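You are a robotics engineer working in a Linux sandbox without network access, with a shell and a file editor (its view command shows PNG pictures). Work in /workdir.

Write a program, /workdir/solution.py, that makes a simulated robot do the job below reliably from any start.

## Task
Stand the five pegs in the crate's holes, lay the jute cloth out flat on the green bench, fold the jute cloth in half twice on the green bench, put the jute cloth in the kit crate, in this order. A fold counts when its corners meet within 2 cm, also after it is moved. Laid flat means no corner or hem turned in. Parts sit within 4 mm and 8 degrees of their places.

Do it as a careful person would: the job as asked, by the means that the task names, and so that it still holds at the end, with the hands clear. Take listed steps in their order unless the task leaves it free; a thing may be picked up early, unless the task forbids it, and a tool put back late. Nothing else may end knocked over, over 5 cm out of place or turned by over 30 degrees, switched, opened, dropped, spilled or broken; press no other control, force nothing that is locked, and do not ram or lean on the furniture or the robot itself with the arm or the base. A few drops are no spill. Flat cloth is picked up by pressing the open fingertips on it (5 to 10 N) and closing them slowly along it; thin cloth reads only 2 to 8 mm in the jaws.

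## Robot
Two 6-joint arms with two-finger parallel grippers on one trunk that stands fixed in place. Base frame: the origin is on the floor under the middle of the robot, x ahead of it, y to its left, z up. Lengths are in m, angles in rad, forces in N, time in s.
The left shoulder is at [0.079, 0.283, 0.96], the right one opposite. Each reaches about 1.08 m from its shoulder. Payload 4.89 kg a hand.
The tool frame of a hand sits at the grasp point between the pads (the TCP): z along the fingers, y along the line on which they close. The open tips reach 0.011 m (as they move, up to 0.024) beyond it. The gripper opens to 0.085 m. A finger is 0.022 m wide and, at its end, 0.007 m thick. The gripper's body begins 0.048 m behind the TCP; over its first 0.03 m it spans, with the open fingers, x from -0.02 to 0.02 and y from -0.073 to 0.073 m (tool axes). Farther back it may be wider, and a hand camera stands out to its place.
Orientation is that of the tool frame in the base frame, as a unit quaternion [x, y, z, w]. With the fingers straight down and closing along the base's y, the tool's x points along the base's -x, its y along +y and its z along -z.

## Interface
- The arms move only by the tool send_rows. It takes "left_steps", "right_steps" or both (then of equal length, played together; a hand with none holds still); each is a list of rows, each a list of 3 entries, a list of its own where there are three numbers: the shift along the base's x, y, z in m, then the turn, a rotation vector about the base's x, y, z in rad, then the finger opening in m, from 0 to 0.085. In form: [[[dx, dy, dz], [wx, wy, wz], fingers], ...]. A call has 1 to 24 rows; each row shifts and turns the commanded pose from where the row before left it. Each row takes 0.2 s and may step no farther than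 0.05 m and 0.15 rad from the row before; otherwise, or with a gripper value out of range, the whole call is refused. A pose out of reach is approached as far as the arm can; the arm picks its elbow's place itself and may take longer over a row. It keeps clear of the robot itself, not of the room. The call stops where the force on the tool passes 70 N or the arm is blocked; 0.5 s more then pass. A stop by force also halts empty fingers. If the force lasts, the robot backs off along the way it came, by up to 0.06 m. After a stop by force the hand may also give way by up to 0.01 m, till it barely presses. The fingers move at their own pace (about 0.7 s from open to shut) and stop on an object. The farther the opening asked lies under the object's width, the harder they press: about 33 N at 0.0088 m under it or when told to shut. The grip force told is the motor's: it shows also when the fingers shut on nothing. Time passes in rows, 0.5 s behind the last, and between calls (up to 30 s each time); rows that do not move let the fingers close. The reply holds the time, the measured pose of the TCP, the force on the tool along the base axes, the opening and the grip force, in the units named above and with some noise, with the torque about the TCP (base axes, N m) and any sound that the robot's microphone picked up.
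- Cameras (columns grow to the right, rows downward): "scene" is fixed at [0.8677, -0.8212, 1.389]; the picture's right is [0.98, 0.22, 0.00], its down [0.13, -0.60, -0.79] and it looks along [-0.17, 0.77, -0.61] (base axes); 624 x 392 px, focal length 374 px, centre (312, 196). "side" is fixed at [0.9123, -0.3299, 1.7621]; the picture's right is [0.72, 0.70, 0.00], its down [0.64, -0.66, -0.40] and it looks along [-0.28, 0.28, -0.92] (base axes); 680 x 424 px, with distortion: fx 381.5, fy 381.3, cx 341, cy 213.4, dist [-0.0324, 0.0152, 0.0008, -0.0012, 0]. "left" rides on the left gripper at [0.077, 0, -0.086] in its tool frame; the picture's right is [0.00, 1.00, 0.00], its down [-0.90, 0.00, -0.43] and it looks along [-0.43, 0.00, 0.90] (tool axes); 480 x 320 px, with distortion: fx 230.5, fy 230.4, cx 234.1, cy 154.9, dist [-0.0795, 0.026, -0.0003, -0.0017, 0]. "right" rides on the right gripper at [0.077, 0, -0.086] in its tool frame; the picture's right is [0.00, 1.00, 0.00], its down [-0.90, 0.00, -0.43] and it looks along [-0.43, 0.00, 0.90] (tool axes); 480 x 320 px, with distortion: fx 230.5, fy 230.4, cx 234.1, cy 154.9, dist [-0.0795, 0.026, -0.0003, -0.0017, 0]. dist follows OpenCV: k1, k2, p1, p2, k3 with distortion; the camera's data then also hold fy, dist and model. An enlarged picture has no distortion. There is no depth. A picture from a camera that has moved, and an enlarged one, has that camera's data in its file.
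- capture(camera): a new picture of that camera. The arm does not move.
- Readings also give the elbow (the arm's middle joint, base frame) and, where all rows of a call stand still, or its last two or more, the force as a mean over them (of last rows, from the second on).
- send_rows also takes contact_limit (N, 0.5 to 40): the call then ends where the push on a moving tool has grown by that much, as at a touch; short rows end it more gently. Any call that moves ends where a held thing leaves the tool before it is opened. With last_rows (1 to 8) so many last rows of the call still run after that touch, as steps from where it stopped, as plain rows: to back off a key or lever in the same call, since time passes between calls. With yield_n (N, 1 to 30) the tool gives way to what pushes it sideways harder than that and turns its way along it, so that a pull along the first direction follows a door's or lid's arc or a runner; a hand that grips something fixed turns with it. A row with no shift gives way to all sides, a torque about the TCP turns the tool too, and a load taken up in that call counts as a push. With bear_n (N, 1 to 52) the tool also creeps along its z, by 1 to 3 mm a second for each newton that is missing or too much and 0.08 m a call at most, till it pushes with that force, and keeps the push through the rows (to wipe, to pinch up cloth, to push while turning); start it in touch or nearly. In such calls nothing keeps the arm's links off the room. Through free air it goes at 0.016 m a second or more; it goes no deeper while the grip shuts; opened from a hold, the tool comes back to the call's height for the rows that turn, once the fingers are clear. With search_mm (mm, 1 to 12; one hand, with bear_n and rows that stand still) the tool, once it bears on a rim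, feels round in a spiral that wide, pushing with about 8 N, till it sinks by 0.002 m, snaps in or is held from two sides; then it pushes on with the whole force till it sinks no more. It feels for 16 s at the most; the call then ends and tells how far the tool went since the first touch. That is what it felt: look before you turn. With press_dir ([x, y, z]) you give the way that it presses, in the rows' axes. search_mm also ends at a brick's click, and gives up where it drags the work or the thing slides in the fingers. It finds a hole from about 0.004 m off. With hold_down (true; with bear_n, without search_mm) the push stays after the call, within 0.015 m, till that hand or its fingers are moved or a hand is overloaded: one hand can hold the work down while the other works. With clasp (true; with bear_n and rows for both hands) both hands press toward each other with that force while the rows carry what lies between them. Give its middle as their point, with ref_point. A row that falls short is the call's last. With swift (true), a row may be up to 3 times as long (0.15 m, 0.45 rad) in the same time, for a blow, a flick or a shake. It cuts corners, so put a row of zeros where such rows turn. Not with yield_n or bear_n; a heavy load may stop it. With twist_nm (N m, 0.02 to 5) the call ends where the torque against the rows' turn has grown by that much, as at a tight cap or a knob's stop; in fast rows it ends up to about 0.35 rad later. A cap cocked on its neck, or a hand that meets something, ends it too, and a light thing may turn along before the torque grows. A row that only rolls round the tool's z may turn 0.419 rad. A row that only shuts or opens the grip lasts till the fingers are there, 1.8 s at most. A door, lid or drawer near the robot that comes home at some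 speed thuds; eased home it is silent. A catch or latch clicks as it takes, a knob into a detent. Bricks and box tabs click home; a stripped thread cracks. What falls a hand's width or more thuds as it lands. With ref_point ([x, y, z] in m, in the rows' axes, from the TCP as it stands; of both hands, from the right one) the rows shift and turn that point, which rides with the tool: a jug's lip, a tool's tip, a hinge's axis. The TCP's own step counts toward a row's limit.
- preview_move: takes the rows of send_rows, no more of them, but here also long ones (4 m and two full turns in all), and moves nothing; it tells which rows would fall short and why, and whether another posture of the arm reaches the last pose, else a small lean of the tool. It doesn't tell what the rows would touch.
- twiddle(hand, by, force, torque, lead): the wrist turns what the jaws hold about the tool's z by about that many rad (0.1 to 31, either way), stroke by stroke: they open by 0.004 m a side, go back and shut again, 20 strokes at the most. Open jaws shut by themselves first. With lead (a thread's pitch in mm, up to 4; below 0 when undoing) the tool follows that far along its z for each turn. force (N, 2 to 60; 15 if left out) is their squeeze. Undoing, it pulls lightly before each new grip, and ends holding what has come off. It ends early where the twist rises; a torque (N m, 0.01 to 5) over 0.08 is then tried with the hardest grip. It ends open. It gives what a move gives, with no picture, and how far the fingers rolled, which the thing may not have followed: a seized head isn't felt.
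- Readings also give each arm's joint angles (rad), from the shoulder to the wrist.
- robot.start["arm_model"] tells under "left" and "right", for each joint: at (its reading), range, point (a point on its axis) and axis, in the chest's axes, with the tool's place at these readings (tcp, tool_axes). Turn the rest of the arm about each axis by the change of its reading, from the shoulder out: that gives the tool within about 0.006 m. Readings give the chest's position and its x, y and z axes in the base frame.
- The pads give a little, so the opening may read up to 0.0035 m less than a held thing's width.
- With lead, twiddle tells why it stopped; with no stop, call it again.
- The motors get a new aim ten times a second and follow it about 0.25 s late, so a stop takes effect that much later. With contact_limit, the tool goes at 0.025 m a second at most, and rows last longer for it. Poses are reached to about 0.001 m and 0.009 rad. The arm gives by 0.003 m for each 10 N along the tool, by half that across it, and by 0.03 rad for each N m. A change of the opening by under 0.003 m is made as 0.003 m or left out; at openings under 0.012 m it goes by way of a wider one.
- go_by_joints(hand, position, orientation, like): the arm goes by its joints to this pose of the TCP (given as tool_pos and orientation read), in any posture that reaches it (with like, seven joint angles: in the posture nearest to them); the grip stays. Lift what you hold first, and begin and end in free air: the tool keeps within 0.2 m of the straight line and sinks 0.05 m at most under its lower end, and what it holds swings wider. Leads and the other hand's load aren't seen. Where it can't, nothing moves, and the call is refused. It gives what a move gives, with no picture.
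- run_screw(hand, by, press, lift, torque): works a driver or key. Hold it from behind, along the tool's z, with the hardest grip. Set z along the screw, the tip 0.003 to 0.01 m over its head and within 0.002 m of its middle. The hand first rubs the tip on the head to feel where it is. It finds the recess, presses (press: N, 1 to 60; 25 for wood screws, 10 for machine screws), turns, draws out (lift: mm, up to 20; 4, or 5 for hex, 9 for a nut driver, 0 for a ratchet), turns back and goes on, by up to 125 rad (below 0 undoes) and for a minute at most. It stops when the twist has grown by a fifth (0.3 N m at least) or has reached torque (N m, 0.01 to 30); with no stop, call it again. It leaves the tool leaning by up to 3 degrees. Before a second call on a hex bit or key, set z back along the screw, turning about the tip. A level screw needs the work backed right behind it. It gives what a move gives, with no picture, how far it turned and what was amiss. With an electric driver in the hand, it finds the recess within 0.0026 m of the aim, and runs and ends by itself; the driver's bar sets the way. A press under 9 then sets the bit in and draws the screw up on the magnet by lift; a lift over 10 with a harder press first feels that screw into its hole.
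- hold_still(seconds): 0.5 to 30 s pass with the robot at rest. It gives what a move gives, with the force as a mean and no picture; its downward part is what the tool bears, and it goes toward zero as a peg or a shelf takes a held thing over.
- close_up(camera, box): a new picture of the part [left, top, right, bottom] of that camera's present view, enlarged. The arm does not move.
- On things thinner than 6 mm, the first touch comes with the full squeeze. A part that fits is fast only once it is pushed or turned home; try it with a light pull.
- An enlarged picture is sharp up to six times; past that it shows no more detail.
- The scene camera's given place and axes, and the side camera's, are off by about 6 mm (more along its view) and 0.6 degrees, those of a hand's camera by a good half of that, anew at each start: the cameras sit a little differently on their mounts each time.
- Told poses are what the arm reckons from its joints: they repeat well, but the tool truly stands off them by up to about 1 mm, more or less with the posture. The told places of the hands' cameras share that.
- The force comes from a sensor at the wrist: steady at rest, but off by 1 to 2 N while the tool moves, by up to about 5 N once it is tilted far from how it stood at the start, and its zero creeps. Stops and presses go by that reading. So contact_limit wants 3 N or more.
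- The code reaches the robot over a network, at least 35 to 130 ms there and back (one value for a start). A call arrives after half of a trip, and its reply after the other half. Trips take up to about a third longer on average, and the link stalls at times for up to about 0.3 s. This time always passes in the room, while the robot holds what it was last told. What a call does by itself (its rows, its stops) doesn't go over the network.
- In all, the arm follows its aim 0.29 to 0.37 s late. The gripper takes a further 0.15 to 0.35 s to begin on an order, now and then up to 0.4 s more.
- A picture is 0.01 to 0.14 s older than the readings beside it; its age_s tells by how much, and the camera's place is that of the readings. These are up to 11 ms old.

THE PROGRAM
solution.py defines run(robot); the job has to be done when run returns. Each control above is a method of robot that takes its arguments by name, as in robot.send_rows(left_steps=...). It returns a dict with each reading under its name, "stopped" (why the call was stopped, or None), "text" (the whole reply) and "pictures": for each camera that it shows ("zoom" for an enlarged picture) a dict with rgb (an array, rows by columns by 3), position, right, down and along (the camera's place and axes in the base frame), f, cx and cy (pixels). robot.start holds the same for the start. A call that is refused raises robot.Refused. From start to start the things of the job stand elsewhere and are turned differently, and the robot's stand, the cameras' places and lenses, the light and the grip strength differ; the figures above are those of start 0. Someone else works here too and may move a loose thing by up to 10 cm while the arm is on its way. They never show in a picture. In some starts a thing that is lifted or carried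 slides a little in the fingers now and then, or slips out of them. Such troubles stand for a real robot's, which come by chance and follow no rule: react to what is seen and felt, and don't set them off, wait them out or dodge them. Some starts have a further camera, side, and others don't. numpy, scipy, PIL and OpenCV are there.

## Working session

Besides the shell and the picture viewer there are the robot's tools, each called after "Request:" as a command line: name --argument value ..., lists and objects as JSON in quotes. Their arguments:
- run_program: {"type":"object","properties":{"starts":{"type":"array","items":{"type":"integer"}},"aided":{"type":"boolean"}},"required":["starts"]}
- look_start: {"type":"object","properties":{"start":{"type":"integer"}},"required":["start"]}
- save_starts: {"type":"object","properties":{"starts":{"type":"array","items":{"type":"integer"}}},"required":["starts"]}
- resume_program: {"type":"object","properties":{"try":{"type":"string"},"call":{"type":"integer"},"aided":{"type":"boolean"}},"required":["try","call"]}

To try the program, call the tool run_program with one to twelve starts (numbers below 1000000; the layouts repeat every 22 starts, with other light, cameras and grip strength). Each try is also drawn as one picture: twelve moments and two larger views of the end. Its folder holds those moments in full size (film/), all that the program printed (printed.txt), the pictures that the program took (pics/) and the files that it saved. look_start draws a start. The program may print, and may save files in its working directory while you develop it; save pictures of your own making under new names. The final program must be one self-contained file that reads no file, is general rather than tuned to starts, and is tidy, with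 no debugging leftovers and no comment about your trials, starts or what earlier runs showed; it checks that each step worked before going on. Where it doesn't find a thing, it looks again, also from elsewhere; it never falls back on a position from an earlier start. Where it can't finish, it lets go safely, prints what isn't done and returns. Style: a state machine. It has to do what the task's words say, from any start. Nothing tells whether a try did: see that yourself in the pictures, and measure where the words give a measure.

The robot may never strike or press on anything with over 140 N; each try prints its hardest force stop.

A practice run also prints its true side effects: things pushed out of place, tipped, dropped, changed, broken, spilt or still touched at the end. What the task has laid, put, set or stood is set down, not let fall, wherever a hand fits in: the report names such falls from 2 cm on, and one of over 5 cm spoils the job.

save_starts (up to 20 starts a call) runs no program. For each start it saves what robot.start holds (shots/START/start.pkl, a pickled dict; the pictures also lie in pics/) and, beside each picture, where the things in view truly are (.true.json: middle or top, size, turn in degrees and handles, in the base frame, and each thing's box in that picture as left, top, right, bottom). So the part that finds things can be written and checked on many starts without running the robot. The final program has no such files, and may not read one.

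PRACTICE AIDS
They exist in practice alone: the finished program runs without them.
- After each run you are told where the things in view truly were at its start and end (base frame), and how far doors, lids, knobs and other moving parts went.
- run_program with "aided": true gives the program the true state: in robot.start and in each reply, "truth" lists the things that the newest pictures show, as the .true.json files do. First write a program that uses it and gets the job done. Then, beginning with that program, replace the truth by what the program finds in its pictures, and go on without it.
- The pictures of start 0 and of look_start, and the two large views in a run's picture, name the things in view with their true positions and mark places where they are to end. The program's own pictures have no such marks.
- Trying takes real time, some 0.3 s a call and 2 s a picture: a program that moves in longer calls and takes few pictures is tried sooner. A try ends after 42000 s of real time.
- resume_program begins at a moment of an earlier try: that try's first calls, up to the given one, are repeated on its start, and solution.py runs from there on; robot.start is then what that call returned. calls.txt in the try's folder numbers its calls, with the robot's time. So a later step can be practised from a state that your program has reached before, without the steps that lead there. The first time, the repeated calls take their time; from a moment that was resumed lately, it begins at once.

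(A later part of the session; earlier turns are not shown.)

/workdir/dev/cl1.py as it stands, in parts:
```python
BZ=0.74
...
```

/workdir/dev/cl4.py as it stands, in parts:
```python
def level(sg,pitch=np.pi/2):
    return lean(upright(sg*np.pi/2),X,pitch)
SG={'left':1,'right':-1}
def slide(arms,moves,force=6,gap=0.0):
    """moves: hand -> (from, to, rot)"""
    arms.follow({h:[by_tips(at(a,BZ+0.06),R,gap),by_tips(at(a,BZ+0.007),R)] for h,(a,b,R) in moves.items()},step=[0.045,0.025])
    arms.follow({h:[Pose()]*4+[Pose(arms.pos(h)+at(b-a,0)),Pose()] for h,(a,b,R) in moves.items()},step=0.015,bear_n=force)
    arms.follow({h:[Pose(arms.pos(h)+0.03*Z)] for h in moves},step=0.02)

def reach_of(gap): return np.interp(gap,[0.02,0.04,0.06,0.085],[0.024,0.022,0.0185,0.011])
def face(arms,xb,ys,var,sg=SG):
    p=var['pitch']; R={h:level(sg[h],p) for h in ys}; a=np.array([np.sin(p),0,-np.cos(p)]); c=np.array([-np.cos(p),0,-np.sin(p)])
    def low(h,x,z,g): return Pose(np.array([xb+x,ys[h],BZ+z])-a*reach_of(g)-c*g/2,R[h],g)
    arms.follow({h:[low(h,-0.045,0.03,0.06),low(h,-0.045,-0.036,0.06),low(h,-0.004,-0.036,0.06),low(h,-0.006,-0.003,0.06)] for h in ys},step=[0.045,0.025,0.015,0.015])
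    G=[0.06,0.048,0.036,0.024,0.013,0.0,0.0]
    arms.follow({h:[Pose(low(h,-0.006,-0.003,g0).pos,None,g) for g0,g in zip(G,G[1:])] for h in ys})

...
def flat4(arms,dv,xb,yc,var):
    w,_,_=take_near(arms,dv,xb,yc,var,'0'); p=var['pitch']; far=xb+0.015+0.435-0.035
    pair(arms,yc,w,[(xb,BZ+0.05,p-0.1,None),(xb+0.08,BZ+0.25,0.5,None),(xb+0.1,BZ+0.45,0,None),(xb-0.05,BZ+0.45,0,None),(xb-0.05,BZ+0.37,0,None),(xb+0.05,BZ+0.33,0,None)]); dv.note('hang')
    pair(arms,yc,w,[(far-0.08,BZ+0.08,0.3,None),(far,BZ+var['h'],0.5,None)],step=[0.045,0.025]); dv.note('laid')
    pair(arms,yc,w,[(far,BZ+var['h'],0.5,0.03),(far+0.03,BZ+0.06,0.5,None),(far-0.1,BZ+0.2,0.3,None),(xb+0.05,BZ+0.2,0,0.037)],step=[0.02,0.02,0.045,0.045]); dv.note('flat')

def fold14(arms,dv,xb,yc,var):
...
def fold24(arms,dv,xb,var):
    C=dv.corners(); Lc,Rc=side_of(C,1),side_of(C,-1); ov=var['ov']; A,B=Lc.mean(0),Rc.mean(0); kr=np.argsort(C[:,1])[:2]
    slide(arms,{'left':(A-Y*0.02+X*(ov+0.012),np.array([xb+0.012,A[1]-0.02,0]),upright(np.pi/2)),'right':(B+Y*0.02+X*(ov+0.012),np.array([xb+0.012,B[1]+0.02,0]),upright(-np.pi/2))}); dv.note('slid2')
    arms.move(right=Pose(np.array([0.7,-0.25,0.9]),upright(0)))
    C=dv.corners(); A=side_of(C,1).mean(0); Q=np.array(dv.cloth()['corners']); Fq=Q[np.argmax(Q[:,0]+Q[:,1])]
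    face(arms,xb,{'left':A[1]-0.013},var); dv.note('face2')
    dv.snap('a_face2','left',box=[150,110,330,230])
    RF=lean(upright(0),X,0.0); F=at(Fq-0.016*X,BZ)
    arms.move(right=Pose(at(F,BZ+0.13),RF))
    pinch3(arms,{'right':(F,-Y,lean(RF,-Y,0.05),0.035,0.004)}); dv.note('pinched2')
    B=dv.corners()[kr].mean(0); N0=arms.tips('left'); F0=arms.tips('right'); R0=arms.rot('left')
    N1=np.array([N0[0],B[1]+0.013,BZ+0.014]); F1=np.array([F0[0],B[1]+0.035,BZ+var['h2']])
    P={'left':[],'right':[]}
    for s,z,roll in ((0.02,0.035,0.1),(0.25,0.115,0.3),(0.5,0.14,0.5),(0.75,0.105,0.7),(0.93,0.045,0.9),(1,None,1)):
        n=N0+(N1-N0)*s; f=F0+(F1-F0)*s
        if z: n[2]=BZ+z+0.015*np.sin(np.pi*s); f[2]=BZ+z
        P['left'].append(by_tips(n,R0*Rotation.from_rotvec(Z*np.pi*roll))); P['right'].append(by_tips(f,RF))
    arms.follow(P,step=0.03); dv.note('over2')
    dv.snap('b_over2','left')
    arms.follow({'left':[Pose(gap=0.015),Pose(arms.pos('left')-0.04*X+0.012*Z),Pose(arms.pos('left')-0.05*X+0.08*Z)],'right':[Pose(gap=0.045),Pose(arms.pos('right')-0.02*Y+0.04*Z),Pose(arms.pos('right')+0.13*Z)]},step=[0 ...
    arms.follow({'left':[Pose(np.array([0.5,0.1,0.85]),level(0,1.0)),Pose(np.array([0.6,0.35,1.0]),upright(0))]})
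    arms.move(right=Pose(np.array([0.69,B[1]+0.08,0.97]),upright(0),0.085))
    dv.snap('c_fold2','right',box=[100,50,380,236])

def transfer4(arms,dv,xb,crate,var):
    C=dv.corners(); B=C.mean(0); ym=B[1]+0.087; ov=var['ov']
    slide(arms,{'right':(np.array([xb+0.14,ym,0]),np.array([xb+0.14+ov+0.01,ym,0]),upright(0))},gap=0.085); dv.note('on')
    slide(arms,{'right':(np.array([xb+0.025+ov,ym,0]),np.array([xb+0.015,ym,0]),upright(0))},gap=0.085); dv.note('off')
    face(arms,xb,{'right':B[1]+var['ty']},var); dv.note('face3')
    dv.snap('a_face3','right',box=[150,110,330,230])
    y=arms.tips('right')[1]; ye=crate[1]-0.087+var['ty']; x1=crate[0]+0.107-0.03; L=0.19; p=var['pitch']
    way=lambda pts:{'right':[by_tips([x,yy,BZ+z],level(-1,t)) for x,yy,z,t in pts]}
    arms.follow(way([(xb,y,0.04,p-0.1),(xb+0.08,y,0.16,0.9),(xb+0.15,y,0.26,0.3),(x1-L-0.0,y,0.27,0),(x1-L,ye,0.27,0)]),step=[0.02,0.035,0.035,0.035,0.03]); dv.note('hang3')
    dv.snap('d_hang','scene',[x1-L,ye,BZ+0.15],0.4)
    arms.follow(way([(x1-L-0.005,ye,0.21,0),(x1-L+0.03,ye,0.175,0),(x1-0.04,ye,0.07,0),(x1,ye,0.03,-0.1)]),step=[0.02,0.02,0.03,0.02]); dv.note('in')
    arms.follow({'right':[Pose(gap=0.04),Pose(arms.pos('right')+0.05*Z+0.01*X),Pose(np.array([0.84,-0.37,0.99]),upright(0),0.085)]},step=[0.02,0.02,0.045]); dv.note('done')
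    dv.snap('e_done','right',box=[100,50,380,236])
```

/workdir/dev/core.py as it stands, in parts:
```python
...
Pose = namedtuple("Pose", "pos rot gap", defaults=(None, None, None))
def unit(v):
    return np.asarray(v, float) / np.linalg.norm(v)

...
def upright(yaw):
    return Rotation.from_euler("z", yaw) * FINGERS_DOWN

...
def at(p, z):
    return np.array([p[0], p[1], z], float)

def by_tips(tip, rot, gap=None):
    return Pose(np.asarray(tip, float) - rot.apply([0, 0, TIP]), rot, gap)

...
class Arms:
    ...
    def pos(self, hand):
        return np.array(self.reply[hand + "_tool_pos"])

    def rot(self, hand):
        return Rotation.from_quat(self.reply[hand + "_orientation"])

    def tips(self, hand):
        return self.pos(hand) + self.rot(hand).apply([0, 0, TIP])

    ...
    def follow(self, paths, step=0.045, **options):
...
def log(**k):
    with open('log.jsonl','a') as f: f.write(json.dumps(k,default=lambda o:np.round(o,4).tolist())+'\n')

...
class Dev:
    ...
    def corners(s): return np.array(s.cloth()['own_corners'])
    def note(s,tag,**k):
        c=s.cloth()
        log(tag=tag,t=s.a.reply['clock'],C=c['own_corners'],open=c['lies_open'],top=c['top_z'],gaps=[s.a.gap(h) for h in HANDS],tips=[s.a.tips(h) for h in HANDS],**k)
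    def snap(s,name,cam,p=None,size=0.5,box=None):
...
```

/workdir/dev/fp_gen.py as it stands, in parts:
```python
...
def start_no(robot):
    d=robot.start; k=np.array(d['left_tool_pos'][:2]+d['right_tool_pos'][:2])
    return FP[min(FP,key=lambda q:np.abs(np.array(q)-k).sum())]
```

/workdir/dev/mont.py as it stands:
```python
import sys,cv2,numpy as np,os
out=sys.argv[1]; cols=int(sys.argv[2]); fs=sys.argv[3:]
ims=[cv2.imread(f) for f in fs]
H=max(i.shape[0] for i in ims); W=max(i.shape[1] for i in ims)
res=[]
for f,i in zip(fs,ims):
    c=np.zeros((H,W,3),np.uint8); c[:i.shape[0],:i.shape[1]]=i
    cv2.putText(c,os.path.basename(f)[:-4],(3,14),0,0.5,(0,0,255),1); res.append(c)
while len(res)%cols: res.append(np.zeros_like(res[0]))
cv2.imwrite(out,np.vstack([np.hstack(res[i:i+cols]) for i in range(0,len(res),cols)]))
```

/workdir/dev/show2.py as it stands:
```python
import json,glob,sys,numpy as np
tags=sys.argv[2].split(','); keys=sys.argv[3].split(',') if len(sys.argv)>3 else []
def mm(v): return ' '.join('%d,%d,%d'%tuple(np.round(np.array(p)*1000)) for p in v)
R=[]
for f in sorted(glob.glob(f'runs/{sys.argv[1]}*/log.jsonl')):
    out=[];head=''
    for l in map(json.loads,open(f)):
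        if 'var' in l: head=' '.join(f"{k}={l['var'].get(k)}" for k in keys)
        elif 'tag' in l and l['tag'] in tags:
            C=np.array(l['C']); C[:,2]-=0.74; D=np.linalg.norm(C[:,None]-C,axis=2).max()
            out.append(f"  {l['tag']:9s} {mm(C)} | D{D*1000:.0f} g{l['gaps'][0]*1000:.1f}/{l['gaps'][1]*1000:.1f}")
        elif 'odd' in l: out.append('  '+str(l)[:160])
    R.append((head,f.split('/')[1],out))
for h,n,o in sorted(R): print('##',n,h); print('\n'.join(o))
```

Request:
run_program --starts '[3,2,13,5]' --aided true

```text
start 3: the program ran to its end; ended at 127 s after 50 calls; force stops 0; side effects: none; picture: runs/014_start3/film.png
truly, at the start (base frame, m): ground peg middle [0.691, 0.36, 0.798], turned -127.0 degrees; ground peg middle [0.749, 0.376, 0.798], turned -127.0 degrees; ground peg middle [0.749, 0.316, 0.798], turned -127.0 degrees; ground peg middle [0.806, 0.333, 0.798], turned -127.0 degrees; ground peg middle [0.806, 0.273, 0.798], turned -127.0 degrees; jute cloth middle [0.867, -0.004, 0.744], its own corners [[0.724, 0.157, 0.741], [0.723, -0.187, 0.742], [0.755, -0.087, 0.742], [0.865, 0.066, 0.743]], 56% lying open; green bench top [0.86, -0.01, 0.74], turned -90.0 degrees; kit crate top [0.839, -0.37, 0.745], turned -90.0 degrees; peg block middle [0.766, 0.336, 0.757], turned -127.0 degrees
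truly, at the end (base frame, m): ground peg middle [0.691, 0.36, 0.798], turned -127.0 degrees; ground peg middle [0.749, 0.376, 0.798], turned -127.0 degrees; ground peg middle [0.749, 0.316, 0.798], turned -127.0 degrees; ground peg middle [0.806, 0.333, 0.798], turned -127.0 degrees; ground peg middle [0.806, 0.273, 0.798], turned -127.0 degrees; jute cloth middle [0.819, -0.343, 0.764], its own corners [[0.946, -0.442, 0.746], [0.815, -0.229, 0.741], [0.869, -0.422, 0.775], [0.945, -0.442, 0.75]], 27% lying open; green bench top [0.86, -0.01, 0.74], turned -90.0 degrees; kit crate top [0.84, -0.37, 0.745], turned -90.0 degrees; kit crate middle [0.82, -0.37, 0.76], turned -90.0 degrees; peg block middle [0.766, 0.336, 0.757], turned -127.0 degrees

start 2: the program ran to its end; ended at 127 s after 50 calls; force stops 0; side effects: none; picture: runs/014_start2/film.png
truly, at the start (base frame, m): ground peg middle [0.718, 0.284, 0.798], turned -72.0 degrees; ground peg middle [0.737, 0.34, 0.798], turned -72.0 degrees; ground peg middle [0.786, 0.306, 0.798], turned -72.0 degrees; ground peg middle [0.806, 0.363, 0.798], turned -72.0 degrees; ground peg middle [0.855, 0.328, 0.798], turned -72.0 degrees; jute cloth middle [0.778, -0.016, 0.744], its own corners [[0.634, 0.144, 0.741], [0.635, -0.2, 0.742], [0.666, -0.099, 0.742], [0.775, 0.054, 0.743]], 55% lying open; green bench top [0.86, -0.01, 0.74], turned -90.0 degrees; kit crate top [0.839, -0.37, 0.745], turned -90.0 degrees; peg block middle [0.779, 0.332, 0.757], turned -72.0 degrees; kit crate middle [0.82, -0.37, 0.76], turned -90.0 degrees
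truly, at the end (base frame, m): ground peg middle [0.718, 0.284, 0.798], turned -72.0 degrees; ground peg middle [0.737, 0.34, 0.798], turned -72.0 degrees; ground peg middle [0.786, 0.306, 0.798], turned -72.0 degrees; ground peg middle [0.806, 0.363, 0.798], turned -72.0 degrees; ground peg middle [0.855, 0.328, 0.798], turned -72.0 degrees; jute cloth middle [0.847, -0.369, 0.751], its own corners [[0.969, -0.441, 0.746], [0.859, -0.371, 0.757], [0.943, -0.461, 0.749], [0.948, -0.46, 0.748]], 27% lying open; green bench top [0.86, -0.01, 0.74], turned -90.0 degrees; kit crate top [0.84, -0.37, 0.745], turned -90.0 degrees; kit crate middle [0.82, -0.37, 0.76], turned -90.0 degrees; peg block middle [0.779, 0.332, 0.757], turned -72.0 degrees

start 13: the program ran to its end; ended at 123 s after 51 calls; force stops 0; side effects: none; picture: runs/014_start13/film.png
truly, at the start (base frame, m): ground peg middle [0.676, 0.286, 0.798], turned -95.0 degrees; ground peg middle [0.717, 0.33, 0.798], turned -95.0 degrees; ground peg middle [0.748, 0.279, 0.798], turned -95.0 degrees; ground peg middle [0.788, 0.324, 0.798], turned -95.0 degrees; ground peg middle [0.82, 0.273, 0.798], turned -95.0 degrees; jute cloth middle [0.822, -0.031, 0.743], its own corners [[0.682, 0.133, 0.741], [0.675, -0.211, 0.742], [0.708, -0.111, 0.742], [0.823, 0.039, 0.743]], 55% lying open; green bench top [0.86, -0.01, 0.74], turned -90.0 degrees; kit crate top [0.839, -0.37, 0.745], turned -90.0 degrees; kit crate middle [0.82, -0.37, 0.76], turned -90.0 degrees; peg block middle [0.752, 0.306, 0.757], turned -95.0 degrees
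truly, at the end (base frame, m): ground peg middle [0.676, 0.286, 0.798], turned -95.0 degrees; ground peg middle [0.717, 0.33, 0.798], turned -95.0 degrees; ground peg middle [0.748, 0.279, 0.798], turned -95.0 degrees; ground peg middle [0.788, 0.324, 0.798], turned -95.0 degrees; ground peg middle [0.82, 0.273, 0.798], turned -95.0 degrees; jute cloth middle [0.839, -0.387, 0.758], its own corners [[0.969, -0.442, 0.746], [0.943, -0.449, 0.756], [0.944, -0.451, 0.75], [0.952, -0.448, 0.749]], 19% lying open; green bench top [0.86, -0.01, 0.74], turned -90.0 degrees; kit crate top [0.839, -0.37, 0.745], turned -90.0 degrees; kit crate middle [0.82, -0.37, 0.76], turned -90.0 degrees; peg block middle [0.752, 0.306, 0.757], turned -95.0 degrees

start 5: the program ran to its end; ended at 127 s after 51 calls; force stops 0; side effects: none; picture: runs/014_start5/film.png
truly, at the start (base frame, m): ground peg middle [0.826, 0.277, 0.798], turned -58.0 degrees; ground peg middle [0.83, 0.336, 0.798], turned -58.0 degrees; ground peg middle [0.887, 0.315, 0.798], turned -58.0 degrees; ground peg middle [0.891, 0.375, 0.798], turned -58.0 degrees; ground peg middle [0.947, 0.354, 0.798], turned -58.0 degrees; jute cloth middle [0.862, -0.003, 0.744], its own corners [[0.682, 0.116, 0.741], [0.769, -0.217, 0.742], [0.774, -0.111, 0.742], [0.843, 0.064, 0.743]], 56% lying open; green bench top [0.86, -0.01, 0.74], turned -90.0 degrees; kit crate top [0.839, -0.37, 0.745], turned -90.0 degrees; peg block middle [0.874, 0.338, 0.757], turned -58.0 degrees; kit crate middle [0.82, -0.37, 0.76], turned -90.0 degrees
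truly, at the end (base frame, m): ground peg middle [0.826, 0.277, 0.798], turned -58.0 degrees; ground peg middle [0.83, 0.336, 0.798], turned -58.0 degrees; ground peg middle [0.887, 0.315, 0.798], turned -58.0 degrees; ground peg middle [0.891, 0.375, 0.798], turned -58.0 degrees; ground peg middle [0.947, 0.354, 0.798], turned -58.0 degrees; jute cloth middle [0.834, -0.401, 0.759], its own corners [[0.965, -0.426, 0.75], [0.931, -0.436, 0.764], [0.948, -0.437, 0.751], [0.953, -0.431, 0.749]], 19% lying open; green bench top [0.86, -0.01, 0.74], turned -90.0 degrees; kit crate top [0.839, -0.37, 0.745], turned -90.0 degrees; kit crate middle [0.82, -0.37, 0.76], turned -90.0 degrees; peg block middle [0.874, 0.338, 0.757], turned -58.0 degrees
```

```bash
cd /workdir; python3 dev/show2.py 014 slid0,face0,laid,flat,slid1,face1,over1,folded,slid2,face2,over2,folded2,on,off,face3,in,done ov,ty | cut -c1-200; python3 dev/mont.py /tmp/m1.png 4 runs/014_start{3,2,13,5}/c_fold2.png runs/014_start{3,2,13,5}/a_face3.png runs/014_start{3,2,13,5}/e_done.png
```

```text
## 014_start5 ov=0.026 ty=0.04
  slid0     565,148,-9 569,-195,-3 604,-90,2 717,60,3 | D343 g0.0/0.0
  face0     563,147,12 567,-194,9 604,-90,2 717,60,3 | D341 g1.9/2.4
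  laid      993,151,50 995,-191,47 604,-203,1 604,150,4 | D528 g1.7/1.7
  flat      1039,157,1 1041,-197,1 604,-203,1 604,150,4 | D565 g36.7/36.7
  slid1     1003,163,1 1003,-193,1 567,-196,-7 566,155,-4 | D565 g0.0/0.0
  face1     998,164,1 999,-192,1 563,-191,12 562,152,12 | D562 g1.7/1.9
  over1     613,162,1 617,-193,2 626,-188,36 623,159,35 | D355 g1.7/1.7
  folded    613,162,1 617,-193,1 615,-192,3 616,162,5 | D355 g14.9/14.9
  slid2     566,162,-9 567,-193,-4 565,-192,-3 567,161,0 | D355 g0.0/0.0
  face2     563,161,12 567,-193,-4 565,-192,-3 566,161,12 | D354 g2.9/0.0
  over2     564,-192,19 573,-194,-4 571,-193,-3 566,-185,17 | D25 g2.4/3.6
  folded2   560,-192,-1 567,-194,-7 563,-192,-8 563,-190,-5 | D9 g14.4/44.9
  on        583,-179,7 588,-182,1 583,-180,2 585,-179,3 | D8 g14.4/84.7
  off       574,-178,6 582,-183,1 577,-180,1 579,-179,3 | D11 g14.4/84.7
  face3     571,-177,11 581,-182,3 575,-180,7 576,-178,9 | D14 g14.4/4.8
  in        927,-439,45 905,-441,37 923,-443,42 924,-442,41 | D23 g14.4/3.6
  done      965,-426,10 931,-436,24 948,-437,11 953,-431,9 | D38 g14.4/85.2
## 014_start2 ov=0.026 ty=0.087
  slid0     567,150,-5 567,-193,-3 605,-91,2 718,59,3 | D343 g0.0/0.0
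  face0     565,149,11 567,-193,7 604,-91,2 718,59,3 | D342 g2.0/2.0
  laid      994,151,46 994,-191,46 602,-202,1 602,151,3 | D529 g1.6/1.6
  flat      1038,156,1 1040,-197,1 603,-202,1 602,151,3 | D563 g36.8/36.8
  slid1     1002,162,1 1003,-194,1 566,-195,-7 566,155,-5 | D564 g0.0/0.0
  face1     998,163,1 1000,-193,1 564,-193,12 563,152,12 | D561 g1.6/1.6
  over1     610,164,1 610,-191,2 619,-189,34 618,162,36 | D355 g1.6/1.6
  folded    610,164,1 610,-191,1 608,-191,3 611,163,5 | D355 g14.8/14.8
  slid2     567,164,-9 567,-191,-5 565,-191,-4 566,163,-3 | D355 g0.0/0.0
  face2     563,162,12 567,-191,-5 565,-191,-4 563,161,13 | D353 g2.4/0.0
  over2     563,-192,21 572,-193,-2 570,-194,-1 562,-183,20 | D26 g2.4/8.4
  folded2   560,-193,2 569,-192,-6 566,-192,-6 561,-189,-3 | D12 g14.4/45.2
  on        585,-196,8 589,-194,1 586,-194,3 582,-192,4 | D8 g14.4/85.2
  off       571,-195,6 582,-196,1 579,-197,2 575,-196,4 | D12 g14.4/85.2
  face3     568,-193,9 579,-196,1 576,-196,2 573,-195,4 | D14 g14.4/4.4
  in        962,-443,27 859,-369,19 931,-460,37 934,-460,38 | D127 g14.4/4.0
  done      969,-441,6 859,-371,17 943,-461,9 948,-460,8 | D131 g14.4/85.2
## 014_start13 ov=0.032 ty=0.04
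  slid0     564,149,-11 563,-192,-10 599,-92,2 714,56,3 | D341 g0.0/0.0
  face0     562,148,12 561,-193,12 599,-92,2 714,56,3 | D341 g2.1/2.1
  laid      993,151,49 993,-191,50 603,-202,1 604,150,4 | D528 g1.6/1.6
  flat      1040,156,1 1039,-198,1 603,-202,1 605,150,4 | D565 g36.8/36.8
  slid1     997,163,1 996,-193,1 567,-195,-18 567,156,-16 | D560 g0.0/0.0
  face1     994,164,1 994,-192,1 558,-188,12 558,151,12 | D560 g1.6/1.6
  over1     620,162,1 626,-194,2 638,-187,39 632,155,39 | D356 g1.6/1.6
  folded    620,162,1 626,-194,2 628,-192,6 625,160,5 | D356 g14.7/14.7
  slid2     565,162,-19 565,-193,-16 564,-191,-12 564,160,-5 | D355 g0.0/0.0
  face2     556,159,13 564,-193,-16 564,-191,-12 561,158,13 | D353 g3.2/0.0
  over2     557,-191,22 566,-193,-8 566,-191,-5 560,-183,20 | D31 g2.3/8.5
  folded2   557,-191,-14 565,-192,-17 565,-190,-14 563,-188,-15 | D9 g14.5/45.3
  on        580,-182,7 586,-184,1 588,-183,3 584,-181,4 | D9 g14.5/85.1
  off       562,-179,6 580,-188,1 582,-187,3 577,-186,4 | D22 g14.5/85.1
  face3     559,-178,16 576,-186,1 578,-186,6 573,-186,9 | D24 g14.5/4.8
  in        921,-443,58 910,-451,40 917,-452,39 920,-451,42 | D23 g14.5/3.9
  done      969,-442,6 943,-449,16 944,-451,10 952,-448,9 | D29 g14.5/85.1
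## 014_start3 ov=0.032 ty=0.087
  slid0     564,150,-12 563,-191,-9 599,-90,2 713,60,3 | D341 g0.0/0.0
  face0     562,150,12 563,-192,12 599,-91,2 713,61,3 | D342 g2.1/2.1
  laid      991,151,51 993,-191,49 602,-204,1 602,149,3 | D529 g1.6/1.6
  flat      1037,157,1 1039,-197,1 602,-203,1 602,149,3 | D565 g36.9/36.9
  slid1     996,164,1 998,-192,1 566,-196,-14 565,155,-15 | D561 g0.0/0.0
  face1     994,164,1 995,-192,1 559,-189,12 559,151,12 | D560 g1.6/1.6
  over1     618,164,1 621,-191,2 632,-184,38 630,158,40 | D355 g1.6/1.6
  folded    618,164,1 621,-191,2 622,-189,5 624,163,5 | D355 g14.8/14.8
  slid2     565,164,-19 564,-191,-14 564,-189,-12 564,163,-6 | D355 g0.0/0.0
  face2     556,161,13 564,-191,-14 564,-190,-11 559,160,13 | D353 g3.1/0.0
  over2     557,-188,24 567,-191,-7 567,-190,-5 560,-180,22 | D33 g2.3/7.5
  folded2   555,-189,-13 565,-190,-15 565,-189,-13 561,-186,-16 | D10 g14.3/44.7
  on        579,-177,8 581,-178,1 582,-176,3 576,-176,4 | D7 g14.3/84.8
  off       579,-177,8 581,-178,1 582,-176,3 576,-176,4 | D7 g14.3/84.8
  face3     577,-178,7 580,-178,1 580,-176,3 575,-176,4 | D7 g14.3/3.6
  in        931,-445,34 814,-229,1 872,-424,33 886,-436,39 | D248 g14.3/2.3
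  done      946,-442,6 815,-229,1 869,-422,35 945,-442,10 | D250 g14.3/85.3
```

View /tmp/m1.png

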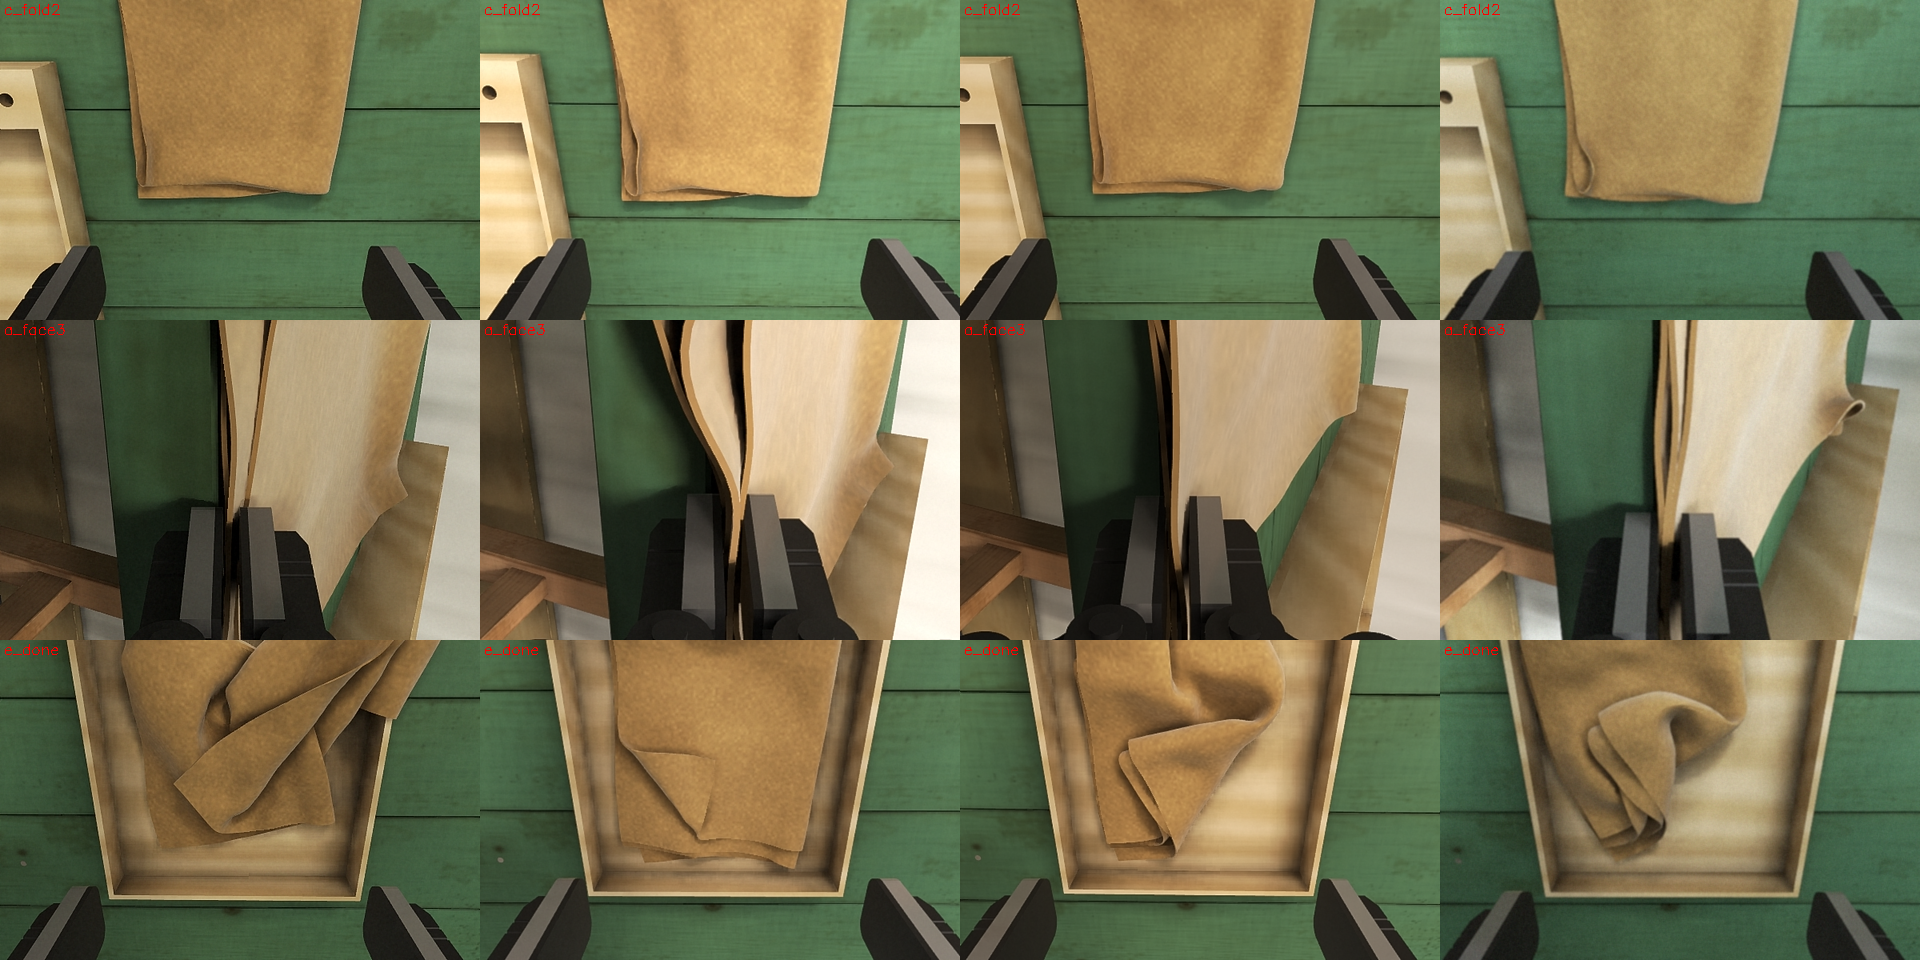

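```bash
cd /workdir; python3 - <<'E'
s=open('dev/cl4.py').read()
s=s.replace("[by_tips(at(a,BZ+0.06),R,gap),by_tips(at(a,BZ+0.007),R)]","[by_tips(at(a,BZ+0.06),R,gap),Pose(at(a,BZ+high+reach_of(gap)),R)]").replace("force=6,gap=0.0):","force=6,gap=0.0,high=0.007):")
s=s.replace("[Pose()]*4+[Pose(arms.pos(h)+at(b-a,0))","[Pose()]*6+[Pose(arms.pos(h)+at(b-a,0))")
s=s.replace("N1=np.array([N0[0],B[1]+0.013,BZ+0.014])","N1=np.array([N0[0]+var['nx'],B[1]+0.011,BZ+0.014])").replace("F1=np.array([F0[0],B[1]+0.035","F1=np.array([F0[0]+0.004,B[1]+0.033")
s=s[:s.index('def transfer4')]+'''def transfer4(arms,dv,xb,crate,var):
    C=dv.corners(); B=C.mean(0); ym=B[1]+var['py']; ov=var['ov3']
    slide(arms,{'right':(np.array([xb+0.12,ym,0]),np.array([xb+0.12+0.04,ym,0]),upright(0))},gap=0.085,force=var['F'],high=0.01); dv.note('on')
    B=dv.corners().mean(0)
    slide(arms,{'right':(np.array([B[0]+var['px'],ym,0]),np.array([xb-ov+var['px'],ym,0]),upright(0))},gap=0.085,force=var['F'],high=0.01); dv.note('off')
    B=dv.corners().mean(0); gy=0.018; gx=ov-0.005
    face(arms,xb,{'right':B[1]+gy},var,{'right':1}); dv.note('face3')
    G=at(arms.tips('right'),BZ); R0=arms.rot('right'); back=np.array([0.215-gx,0.175-gy,0]); u=unit(back); ln=np.linalg.norm(back)
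    end=crate+np.array([-0.1075+gx+0.005,-0.0875+gy,0]); V=level(1,0)
    def R(f):
        if var['mode']=='nat': return Rotation.from_rotvec(np.cross(Z,u)*1.35*f)*R0
        return level(1,1.15-0.9*f)
    arms.follow({'right':[by_tips(G+0.04*Z,R(0.1)),by_tips(G+0.1*u+0.18*Z,R(0.7)),by_tips(G+0.17*u+(ln+0.03)*Z,R(1)),by_tips(G+0.2*u+(ln+0.07)*Z,R(1)),by_tips(end+u*(ln+0.012)+(ln+0.06)*Z,R(1))]},step=[0.02,0.035,0.035,0.035,0.03]); dv.note('hang3')
    dv.snap('d_hang','scene',end+u*ln+0.15*Z,0.4)
    arms.follow({'right':[by_tips(end+u*(ln+0.012)+(ln+0.015)*Z,R(1)),by_tips(end+u*(ln-0.03)+(ln-0.025)*Z,R(1)),by_tips(end+u*0.09+0.11*Z,R(1)),by_tips(end+u*0.02+0.045*Z,V),by_tips(end+0.005*u+var['h3']*Z,V)]},step=[0.02,0.02,0.03,0.02,0.02]); dv.note('in')
    arms.follow({'right':[Pose(gap=0.035),Pose(arms.pos('right')+0.05*Z-0.008*X),Pose(np.array([0.79,-0.37,1.0]),upright(0),0.085)]},step=[0.02,0.02,0.045]); dv.note('done')
    dv.snap('e_done','right',box=[100,50,380,236])
'''
open('dev/cl4.py','w').write(s)
E
cat > dev/e10.py <<'E'
def run(robot):
    try: job(robot)
    except Halt: print('halt')
def job(robot):
    arms=Arms(robot); dv=Dev(arms); s=start_no(robot)
    k=[3,2,13,5,25,24,35,27].index(s)
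    var=dict(pitch=1.15,ov=0.027,h=0.028,h2=0.03,nx=0.005,ov3=0.029,mode=['nat','vert'][k%2],F=[6,14][k//2%2],px=[0.05,0.12][k//4],py=[0.06,0.11][k//4],h3=[0.015,0.025][(k//2+k//4)%2])
    log(s=s,var=var)
    flat4(arms,dv,0.59,-0.02,var)
    fold14(arms,dv,0.59,-0.02,var)
    fold24(arms,dv,0.59,var)
    transfer4(arms,dv,0.59,np.array([0.839,-0.37,0.745]),var)
E
cat dev/core.py dev/fp_gen.py dev/cl1.py dev/cl2.py dev/cl4.py dev/e10.py > solution.py; python3 -c "import solution"
```

```text
(no output)
```

Request:
run_program --starts '[3,2,13,5,25,24,35,27]' --aided true

```text
start 3: the program ran to its end; ended at 122 s after 45 calls; force stops 0; side effects: jute cover is still touched; picture: runs/015_start3/film.png
truly, at the start (base frame, m): ground peg middle [0.691, 0.36, 0.798], turned -127.0 degrees; ground peg middle [0.749, 0.376, 0.798], turned -127.0 degrees; ground peg middle [0.749, 0.316, 0.798], turned -127.0 degrees; ground peg middle [0.806, 0.333, 0.798], turned -127.0 degrees; ground peg middle [0.806, 0.273, 0.798], turned -127.0 degrees; jute cloth middle [0.867, -0.004, 0.744], its own corners [[0.724, 0.157, 0.741], [0.723, -0.187, 0.742], [0.755, -0.087, 0.742], [0.865, 0.066, 0.743]], 56% lying open; green bench top [0.86, -0.01, 0.74], turned -90.0 degrees; kit crate top [0.839, -0.37, 0.745], turned -90.0 degrees; peg block middle [0.766, 0.336, 0.757], turned -127.0 degrees
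truly, at the end (base frame, m): ground peg middle [0.691, 0.36, 0.798], turned -127.0 degrees; ground peg middle [0.749, 0.376, 0.798], turned -127.0 degrees; ground peg middle [0.749, 0.316, 0.798], turned -127.0 degrees; ground peg middle [0.806, 0.333, 0.798], turned -127.0 degrees; ground peg middle [0.806, 0.273, 0.798], turned -127.0 degrees; jute cloth middle [0.9, -0.222, 0.94], its own corners [[0.906, -0.213, 1.079], [0.906, -0.221, 1.074], [0.905, -0.218, 1.075], [0.904, -0.213, 1.077]], 8% lying open; green bench top [0.86, -0.01, 0.74], turned -90.0 degrees; kit crate top [0.839, -0.37, 0.745], turned -90.0 degrees; peg block middle [0.766, 0.336, 0.757], turned -127.0 degrees; kit crate middle [0.82, -0.37, 0.76], turned -90.0 degrees
halt

start 2: the program ran to its end; ended at 132 s after 50 calls; force stops 0; side effects: none; picture: runs/015_start2/film.png
truly, at the start (base frame, m): ground peg middle [0.718, 0.284, 0.798], turned -72.0 degrees; ground peg middle [0.737, 0.34, 0.798], turned -72.0 degrees; ground peg middle [0.786, 0.306, 0.798], turned -72.0 degrees; ground peg middle [0.806, 0.363, 0.798], turned -72.0 degrees; ground peg middle [0.855, 0.328, 0.798], turned -72.0 degrees; jute cloth middle [0.778, -0.016, 0.744], its own corners [[0.634, 0.144, 0.741], [0.635, -0.2, 0.742], [0.666, -0.099, 0.742], [0.775, 0.054, 0.743]], 55% lying open; green bench top [0.86, -0.01, 0.74], turned -90.0 degrees; kit crate top [0.839, -0.37, 0.745], turned -90.0 degrees; peg block middle [0.779, 0.332, 0.757], turned -72.0 degrees; kit crate middle [0.82, -0.37, 0.76], turned -90.0 degrees
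truly, at the end (base frame, m): ground peg middle [0.718, 0.284, 0.798], turned -72.0 degrees; ground peg middle [0.737, 0.34, 0.798], turned -72.0 degrees; ground peg middle [0.786, 0.306, 0.798], turned -72.0 degrees; ground peg middle [0.806, 0.363, 0.798], turned -72.0 degrees; ground peg middle [0.855, 0.328, 0.798], turned -72.0 degrees; jute cloth middle [0.824, -0.362, 0.749], its own corners [[0.734, -0.461, 0.752], [0.734, -0.461, 0.746], [0.735, -0.459, 0.748], [0.734, -0.461, 0.749]], 26% lying open; green bench top [0.86, -0.01, 0.74], turned -90.0 degrees; kit crate top [0.839, -0.37, 0.745], turned -90.0 degrees; kit crate middle [0.82, -0.37, 0.76], turned -90.0 degrees; peg block middle [0.779, 0.332, 0.757], turned -72.0 degrees

start 13: the program ran to its end; ended at 97 s after 39 calls; force stops 0; side effects: none; picture: runs/015_start13/film.png
truly, at the start (base frame, m): ground peg middle [0.676, 0.286, 0.798], turned -95.0 degrees; ground peg middle [0.717, 0.33, 0.798], turned -95.0 degrees; ground peg middle [0.748, 0.279, 0.798], turned -95.0 degrees; ground peg middle [0.788, 0.324, 0.798], turned -95.0 degrees; ground peg middle [0.82, 0.273, 0.798], turned -95.0 degrees; jute cloth middle [0.822, -0.031, 0.743], its own corners [[0.682, 0.133, 0.741], [0.675, -0.211, 0.742], [0.708, -0.111, 0.742], [0.823, 0.039, 0.743]], 55% lying open; green bench top [0.86, -0.01, 0.74], turned -90.0 degrees; kit crate top [0.839, -0.37, 0.745], turned -90.0 degrees; kit crate middle [0.82, -0.37, 0.76], turned -90.0 degrees; peg block middle [0.752, 0.306, 0.757], turned -95.0 degrees
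truly, at the end (base frame, m): ground peg middle [0.676, 0.286, 0.798], turned -95.0 degrees; ground peg middle [0.717, 0.33, 0.798], turned -95.0 degrees; ground peg middle [0.748, 0.279, 0.798], turned -95.0 degrees; ground peg middle [0.788, 0.324, 0.798], turned -95.0 degrees; ground peg middle [0.82, 0.273, 0.798], turned -95.0 degrees; jute cloth middle [0.707, -0.111, 0.745], its own corners [[0.6, -0.195, 0.746], [0.604, -0.193, 0.741], [0.603, -0.192, 0.742], [0.602, -0.195, 0.744]], 26% lying open; green bench top [0.86, -0.01, 0.74], turned -90.0 degrees; kit crate top [0.839, -0.37, 0.745], turned -90.0 degrees; kit crate middle [0.82, -0.37, 0.76], turned -90.0 degrees; peg block middle [0.752, 0.306, 0.757], turned -95.0 degrees
halt

start 5: the program ran to its end; ended at 101 s after 39 calls; force stops 0; side effects: none; picture: runs/015_start5/film.png
truly, at the start (base frame, m): ground peg middle [0.826, 0.277, 0.798], turned -58.0 degrees; ground peg middle [0.83, 0.336, 0.798], turned -58.0 degrees; ground peg middle [0.887, 0.315, 0.798], turned -58.0 degrees; ground peg middle [0.891, 0.375, 0.798], turned -58.0 degrees; ground peg middle [0.947, 0.354, 0.798], turned -58.0 degrees; jute cloth middle [0.862, -0.003, 0.744], its own corners [[0.682, 0.116, 0.741], [0.769, -0.217, 0.742], [0.774, -0.111, 0.742], [0.843, 0.064, 0.743]], 56% lying open; green bench top [0.86, -0.01, 0.74], turned -90.0 degrees; kit crate top [0.839, -0.37, 0.745], turned -90.0 degrees; peg block middle [0.874, 0.338, 0.757], turned -58.0 degrees; kit crate middle [0.82, -0.37, 0.76], turned -90.0 degrees
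truly, at the end (base frame, m): ground peg middle [0.826, 0.277, 0.798], turned -58.0 degrees; ground peg middle [0.83, 0.336, 0.798], turned -58.0 degrees; ground peg middle [0.887, 0.315, 0.798], turned -58.0 degrees; ground peg middle [0.891, 0.375, 0.798], turned -58.0 degrees; ground peg middle [0.947, 0.354, 0.798], turned -58.0 degrees; jute cloth middle [0.707, -0.11, 0.745], its own corners [[0.602, -0.196, 0.746], [0.604, -0.194, 0.741], [0.603, -0.194, 0.743], [0.604, -0.194, 0.744]], 26% lying open; green bench top [0.86, -0.01, 0.74], turned -90.0 degrees; kit crate top [0.839, -0.37, 0.745], turned -90.0 degrees; kit crate middle [0.82, -0.37, 0.76], turned -90.0 degrees; peg block middle [0.874, 0.338, 0.757], turned -58.0 degrees
halt

start 25: the program ran to its end; ended at 118 s after 45 calls; force stops 0; side effects: jute cover is still touched; picture: runs/015_start25/film.png
truly, at the start (base frame, m): ground peg middle [0.691, 0.36, 0.798], turned -127.0 degrees; ground peg middle [0.749, 0.376, 0.798], turned -127.0 degrees; ground peg middle [0.749, 0.316, 0.798], turned -127.0 degrees; ground peg middle [0.806, 0.333, 0.798], turned -127.0 degrees; ground peg middle [0.806, 0.273, 0.798], turned -127.0 degrees; jute cloth middle [0.867, -0.004, 0.744], its own corners [[0.724, 0.157, 0.741], [0.723, -0.187, 0.742], [0.755, -0.087, 0.742], [0.865, 0.066, 0.743]], 56% lying open; green bench top [0.86, -0.01, 0.74], turned -90.0 degrees; kit crate top [0.839, -0.37, 0.745], turned -90.0 degrees; kit crate middle [0.82, -0.37, 0.76], turned -90.0 degrees; peg block middle [0.766, 0.336, 0.757], turned -127.0 degrees
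truly, at the end (base frame, m): ground peg middle [0.691, 0.36, 0.798], turned -127.0 degrees; ground peg middle [0.749, 0.376, 0.798], turned -127.0 degrees; ground peg middle [0.749, 0.316, 0.798], turned -127.0 degrees; ground peg middle [0.806, 0.333, 0.798], turned -127.0 degrees; ground peg middle [0.806, 0.273, 0.798], turned -127.0 degrees; jute cloth middle [0.908, -0.229, 0.94], its own corners [[0.912, -0.221, 1.079], [0.912, -0.227, 1.074], [0.911, -0.225, 1.074], [0.913, -0.224, 1.078]], 7% lying open; green bench top [0.86, -0.01, 0.74], turned -90.0 degrees; kit crate top [0.839, -0.37, 0.745], turned -90.0 degrees; peg block middle [0.766, 0.336, 0.757], turned -127.0 degrees; kit crate middle [0.82, -0.37, 0.76], turned -90.0 degrees
halt

start 24: the program ran to its end; ended at 127 s after 50 calls; force stops 0; side effects: none; picture: runs/015_start24/film.png
truly, at the start (base frame, m): ground peg middle [0.718, 0.284, 0.798], turned -72.0 degrees; ground peg middle [0.737, 0.34, 0.798], turned -72.0 degrees; ground peg middle [0.786, 0.306, 0.798], turned -72.0 degrees; ground peg middle [0.806, 0.363, 0.798], turned -72.0 degrees; ground peg middle [0.855, 0.328, 0.798], turned -72.0 degrees; jute cloth middle [0.778, -0.016, 0.744], its own corners [[0.634, 0.144, 0.741], [0.635, -0.2, 0.742], [0.666, -0.099, 0.742], [0.775, 0.054, 0.743]], 55% lying open; green bench top [0.86, -0.01, 0.74], turned -90.0 degrees; kit crate top [0.839, -0.37, 0.745], turned -90.0 degrees; peg block middle [0.779, 0.332, 0.757], turned -72.0 degrees; kit crate middle [0.82, -0.37, 0.76], turned -90.0 degrees
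truly, at the end (base frame, m): ground peg middle [0.718, 0.284, 0.798], turned -72.0 degrees; ground peg middle [0.737, 0.34, 0.798], turned -72.0 degrees; ground peg middle [0.786, 0.306, 0.798], turned -72.0 degrees; ground peg middle [0.806, 0.363, 0.798], turned -72.0 degrees; ground peg middle [0.855, 0.328, 0.798], turned -72.0 degrees; jute cloth middle [0.837, -0.362, 0.75], its own corners [[0.745, -0.46, 0.751], [0.746, -0.461, 0.746], [0.747, -0.46, 0.748], [0.748, -0.464, 0.749]], 26% lying open; green bench top [0.86, -0.01, 0.74], turned -90.0 degrees; kit crate top [0.839, -0.37, 0.745], turned -90.0 degrees; kit crate middle [0.82, -0.37, 0.76], turned -90.0 degrees; peg block middle [0.779, 0.332, 0.757], turned -72.0 degrees

start 35: the program ran to its end; ended at 102 s after 39 calls; force stops 0; side effects: none; picture: runs/015_start35/film.png
truly, at the start (base frame, m): ground peg middle [0.676, 0.286, 0.798], turned -95.0 degrees; ground peg middle [0.717, 0.33, 0.798], turned -95.0 degrees; ground peg middle [0.748, 0.279, 0.798], turned -95.0 degrees; ground peg middle [0.788, 0.324, 0.798], turned -95.0 degrees; ground peg middle [0.82, 0.273, 0.798], turned -95.0 degrees; jute cloth middle [0.822, -0.031, 0.743], its own corners [[0.682, 0.133, 0.741], [0.675, -0.211, 0.742], [0.708, -0.111, 0.742], [0.823, 0.039, 0.743]], 55% lying open; green bench top [0.86, -0.01, 0.74], turned -90.0 degrees; kit crate top [0.839, -0.37, 0.745], turned -90.0 degrees; peg block middle [0.752, 0.306, 0.757], turned -95.0 degrees; kit crate middle [0.82, -0.37, 0.76], turned -90.0 degrees
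truly, at the end (base frame, m): ground peg middle [0.676, 0.286, 0.798], turned -95.0 degrees; ground peg middle [0.717, 0.33, 0.798], turned -95.0 degrees; ground peg middle [0.748, 0.279, 0.798], turned -95.0 degrees; ground peg middle [0.788, 0.324, 0.798], turned -95.0 degrees; ground peg middle [0.82, 0.273, 0.798], turned -95.0 degrees; jute cloth middle [0.704, -0.107, 0.744], its own corners [[0.598, -0.192, 0.748], [0.604, -0.192, 0.741], [0.602, -0.191, 0.743], [0.598, -0.188, 0.743]], 26% lying open; green bench top [0.86, -0.01, 0.74], turned -90.0 degrees; kit crate top [0.839, -0.37, 0.745], turned -90.0 degrees; peg block middle [0.752, 0.306, 0.757], turned -95.0 degrees; kit crate middle [0.82, -0.37, 0.76], turned -90.0 degrees
halt

start 27: the program ran to its end; ended at 104 s after 39 calls; force stops 0; side effects: none; picture: runs/015_start27/film.png
truly, at the start (base frame, m): ground peg middle [0.826, 0.277, 0.798], turned -58.0 degrees; ground peg middle [0.83, 0.336, 0.798], turned -58.0 degrees; ground peg middle [0.887, 0.315, 0.798], turned -58.0 degrees; ground peg middle [0.891, 0.375, 0.798], turned -58.0 degrees; ground peg middle [0.947, 0.354, 0.798], turned -58.0 degrees; jute cloth middle [0.862, -0.003, 0.744], its own corners [[0.682, 0.116, 0.741], [0.769, -0.217, 0.742], [0.774, -0.111, 0.742], [0.843, 0.064, 0.743]], 56% lying open; green bench top [0.86, -0.01, 0.74], turned -90.0 degrees; kit crate top [0.839, -0.37, 0.745], turned -90.0 degrees; kit crate middle [0.82, -0.37, 0.76], turned -90.0 degrees
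truly, at the end (base frame, m): ground peg middle [0.826, 0.277, 0.798], turned -58.0 degrees; ground peg middle [0.83, 0.336, 0.798], turned -58.0 degrees; ground peg middle [0.887, 0.315, 0.798], turned -58.0 degrees; ground peg middle [0.891, 0.375, 0.798], turned -58.0 degrees; ground peg middle [0.947, 0.354, 0.798], turned -58.0 degrees; jute cloth middle [0.706, -0.109, 0.744], its own corners [[0.595, -0.189, 0.747], [0.602, -0.19, 0.741], [0.601, -0.189, 0.742], [0.598, -0.189, 0.745]], 26% lying open; green bench top [0.86, -0.01, 0.74], turned -90.0 degrees; kit crate top [0.839, -0.37, 0.745], turned -90.0 degrees; kit crate middle [0.82, -0.37, 0.76], turned -90.0 degrees; peg block middle [0.874, 0.338, 0.757], turned -58.0 degrees
halt
```

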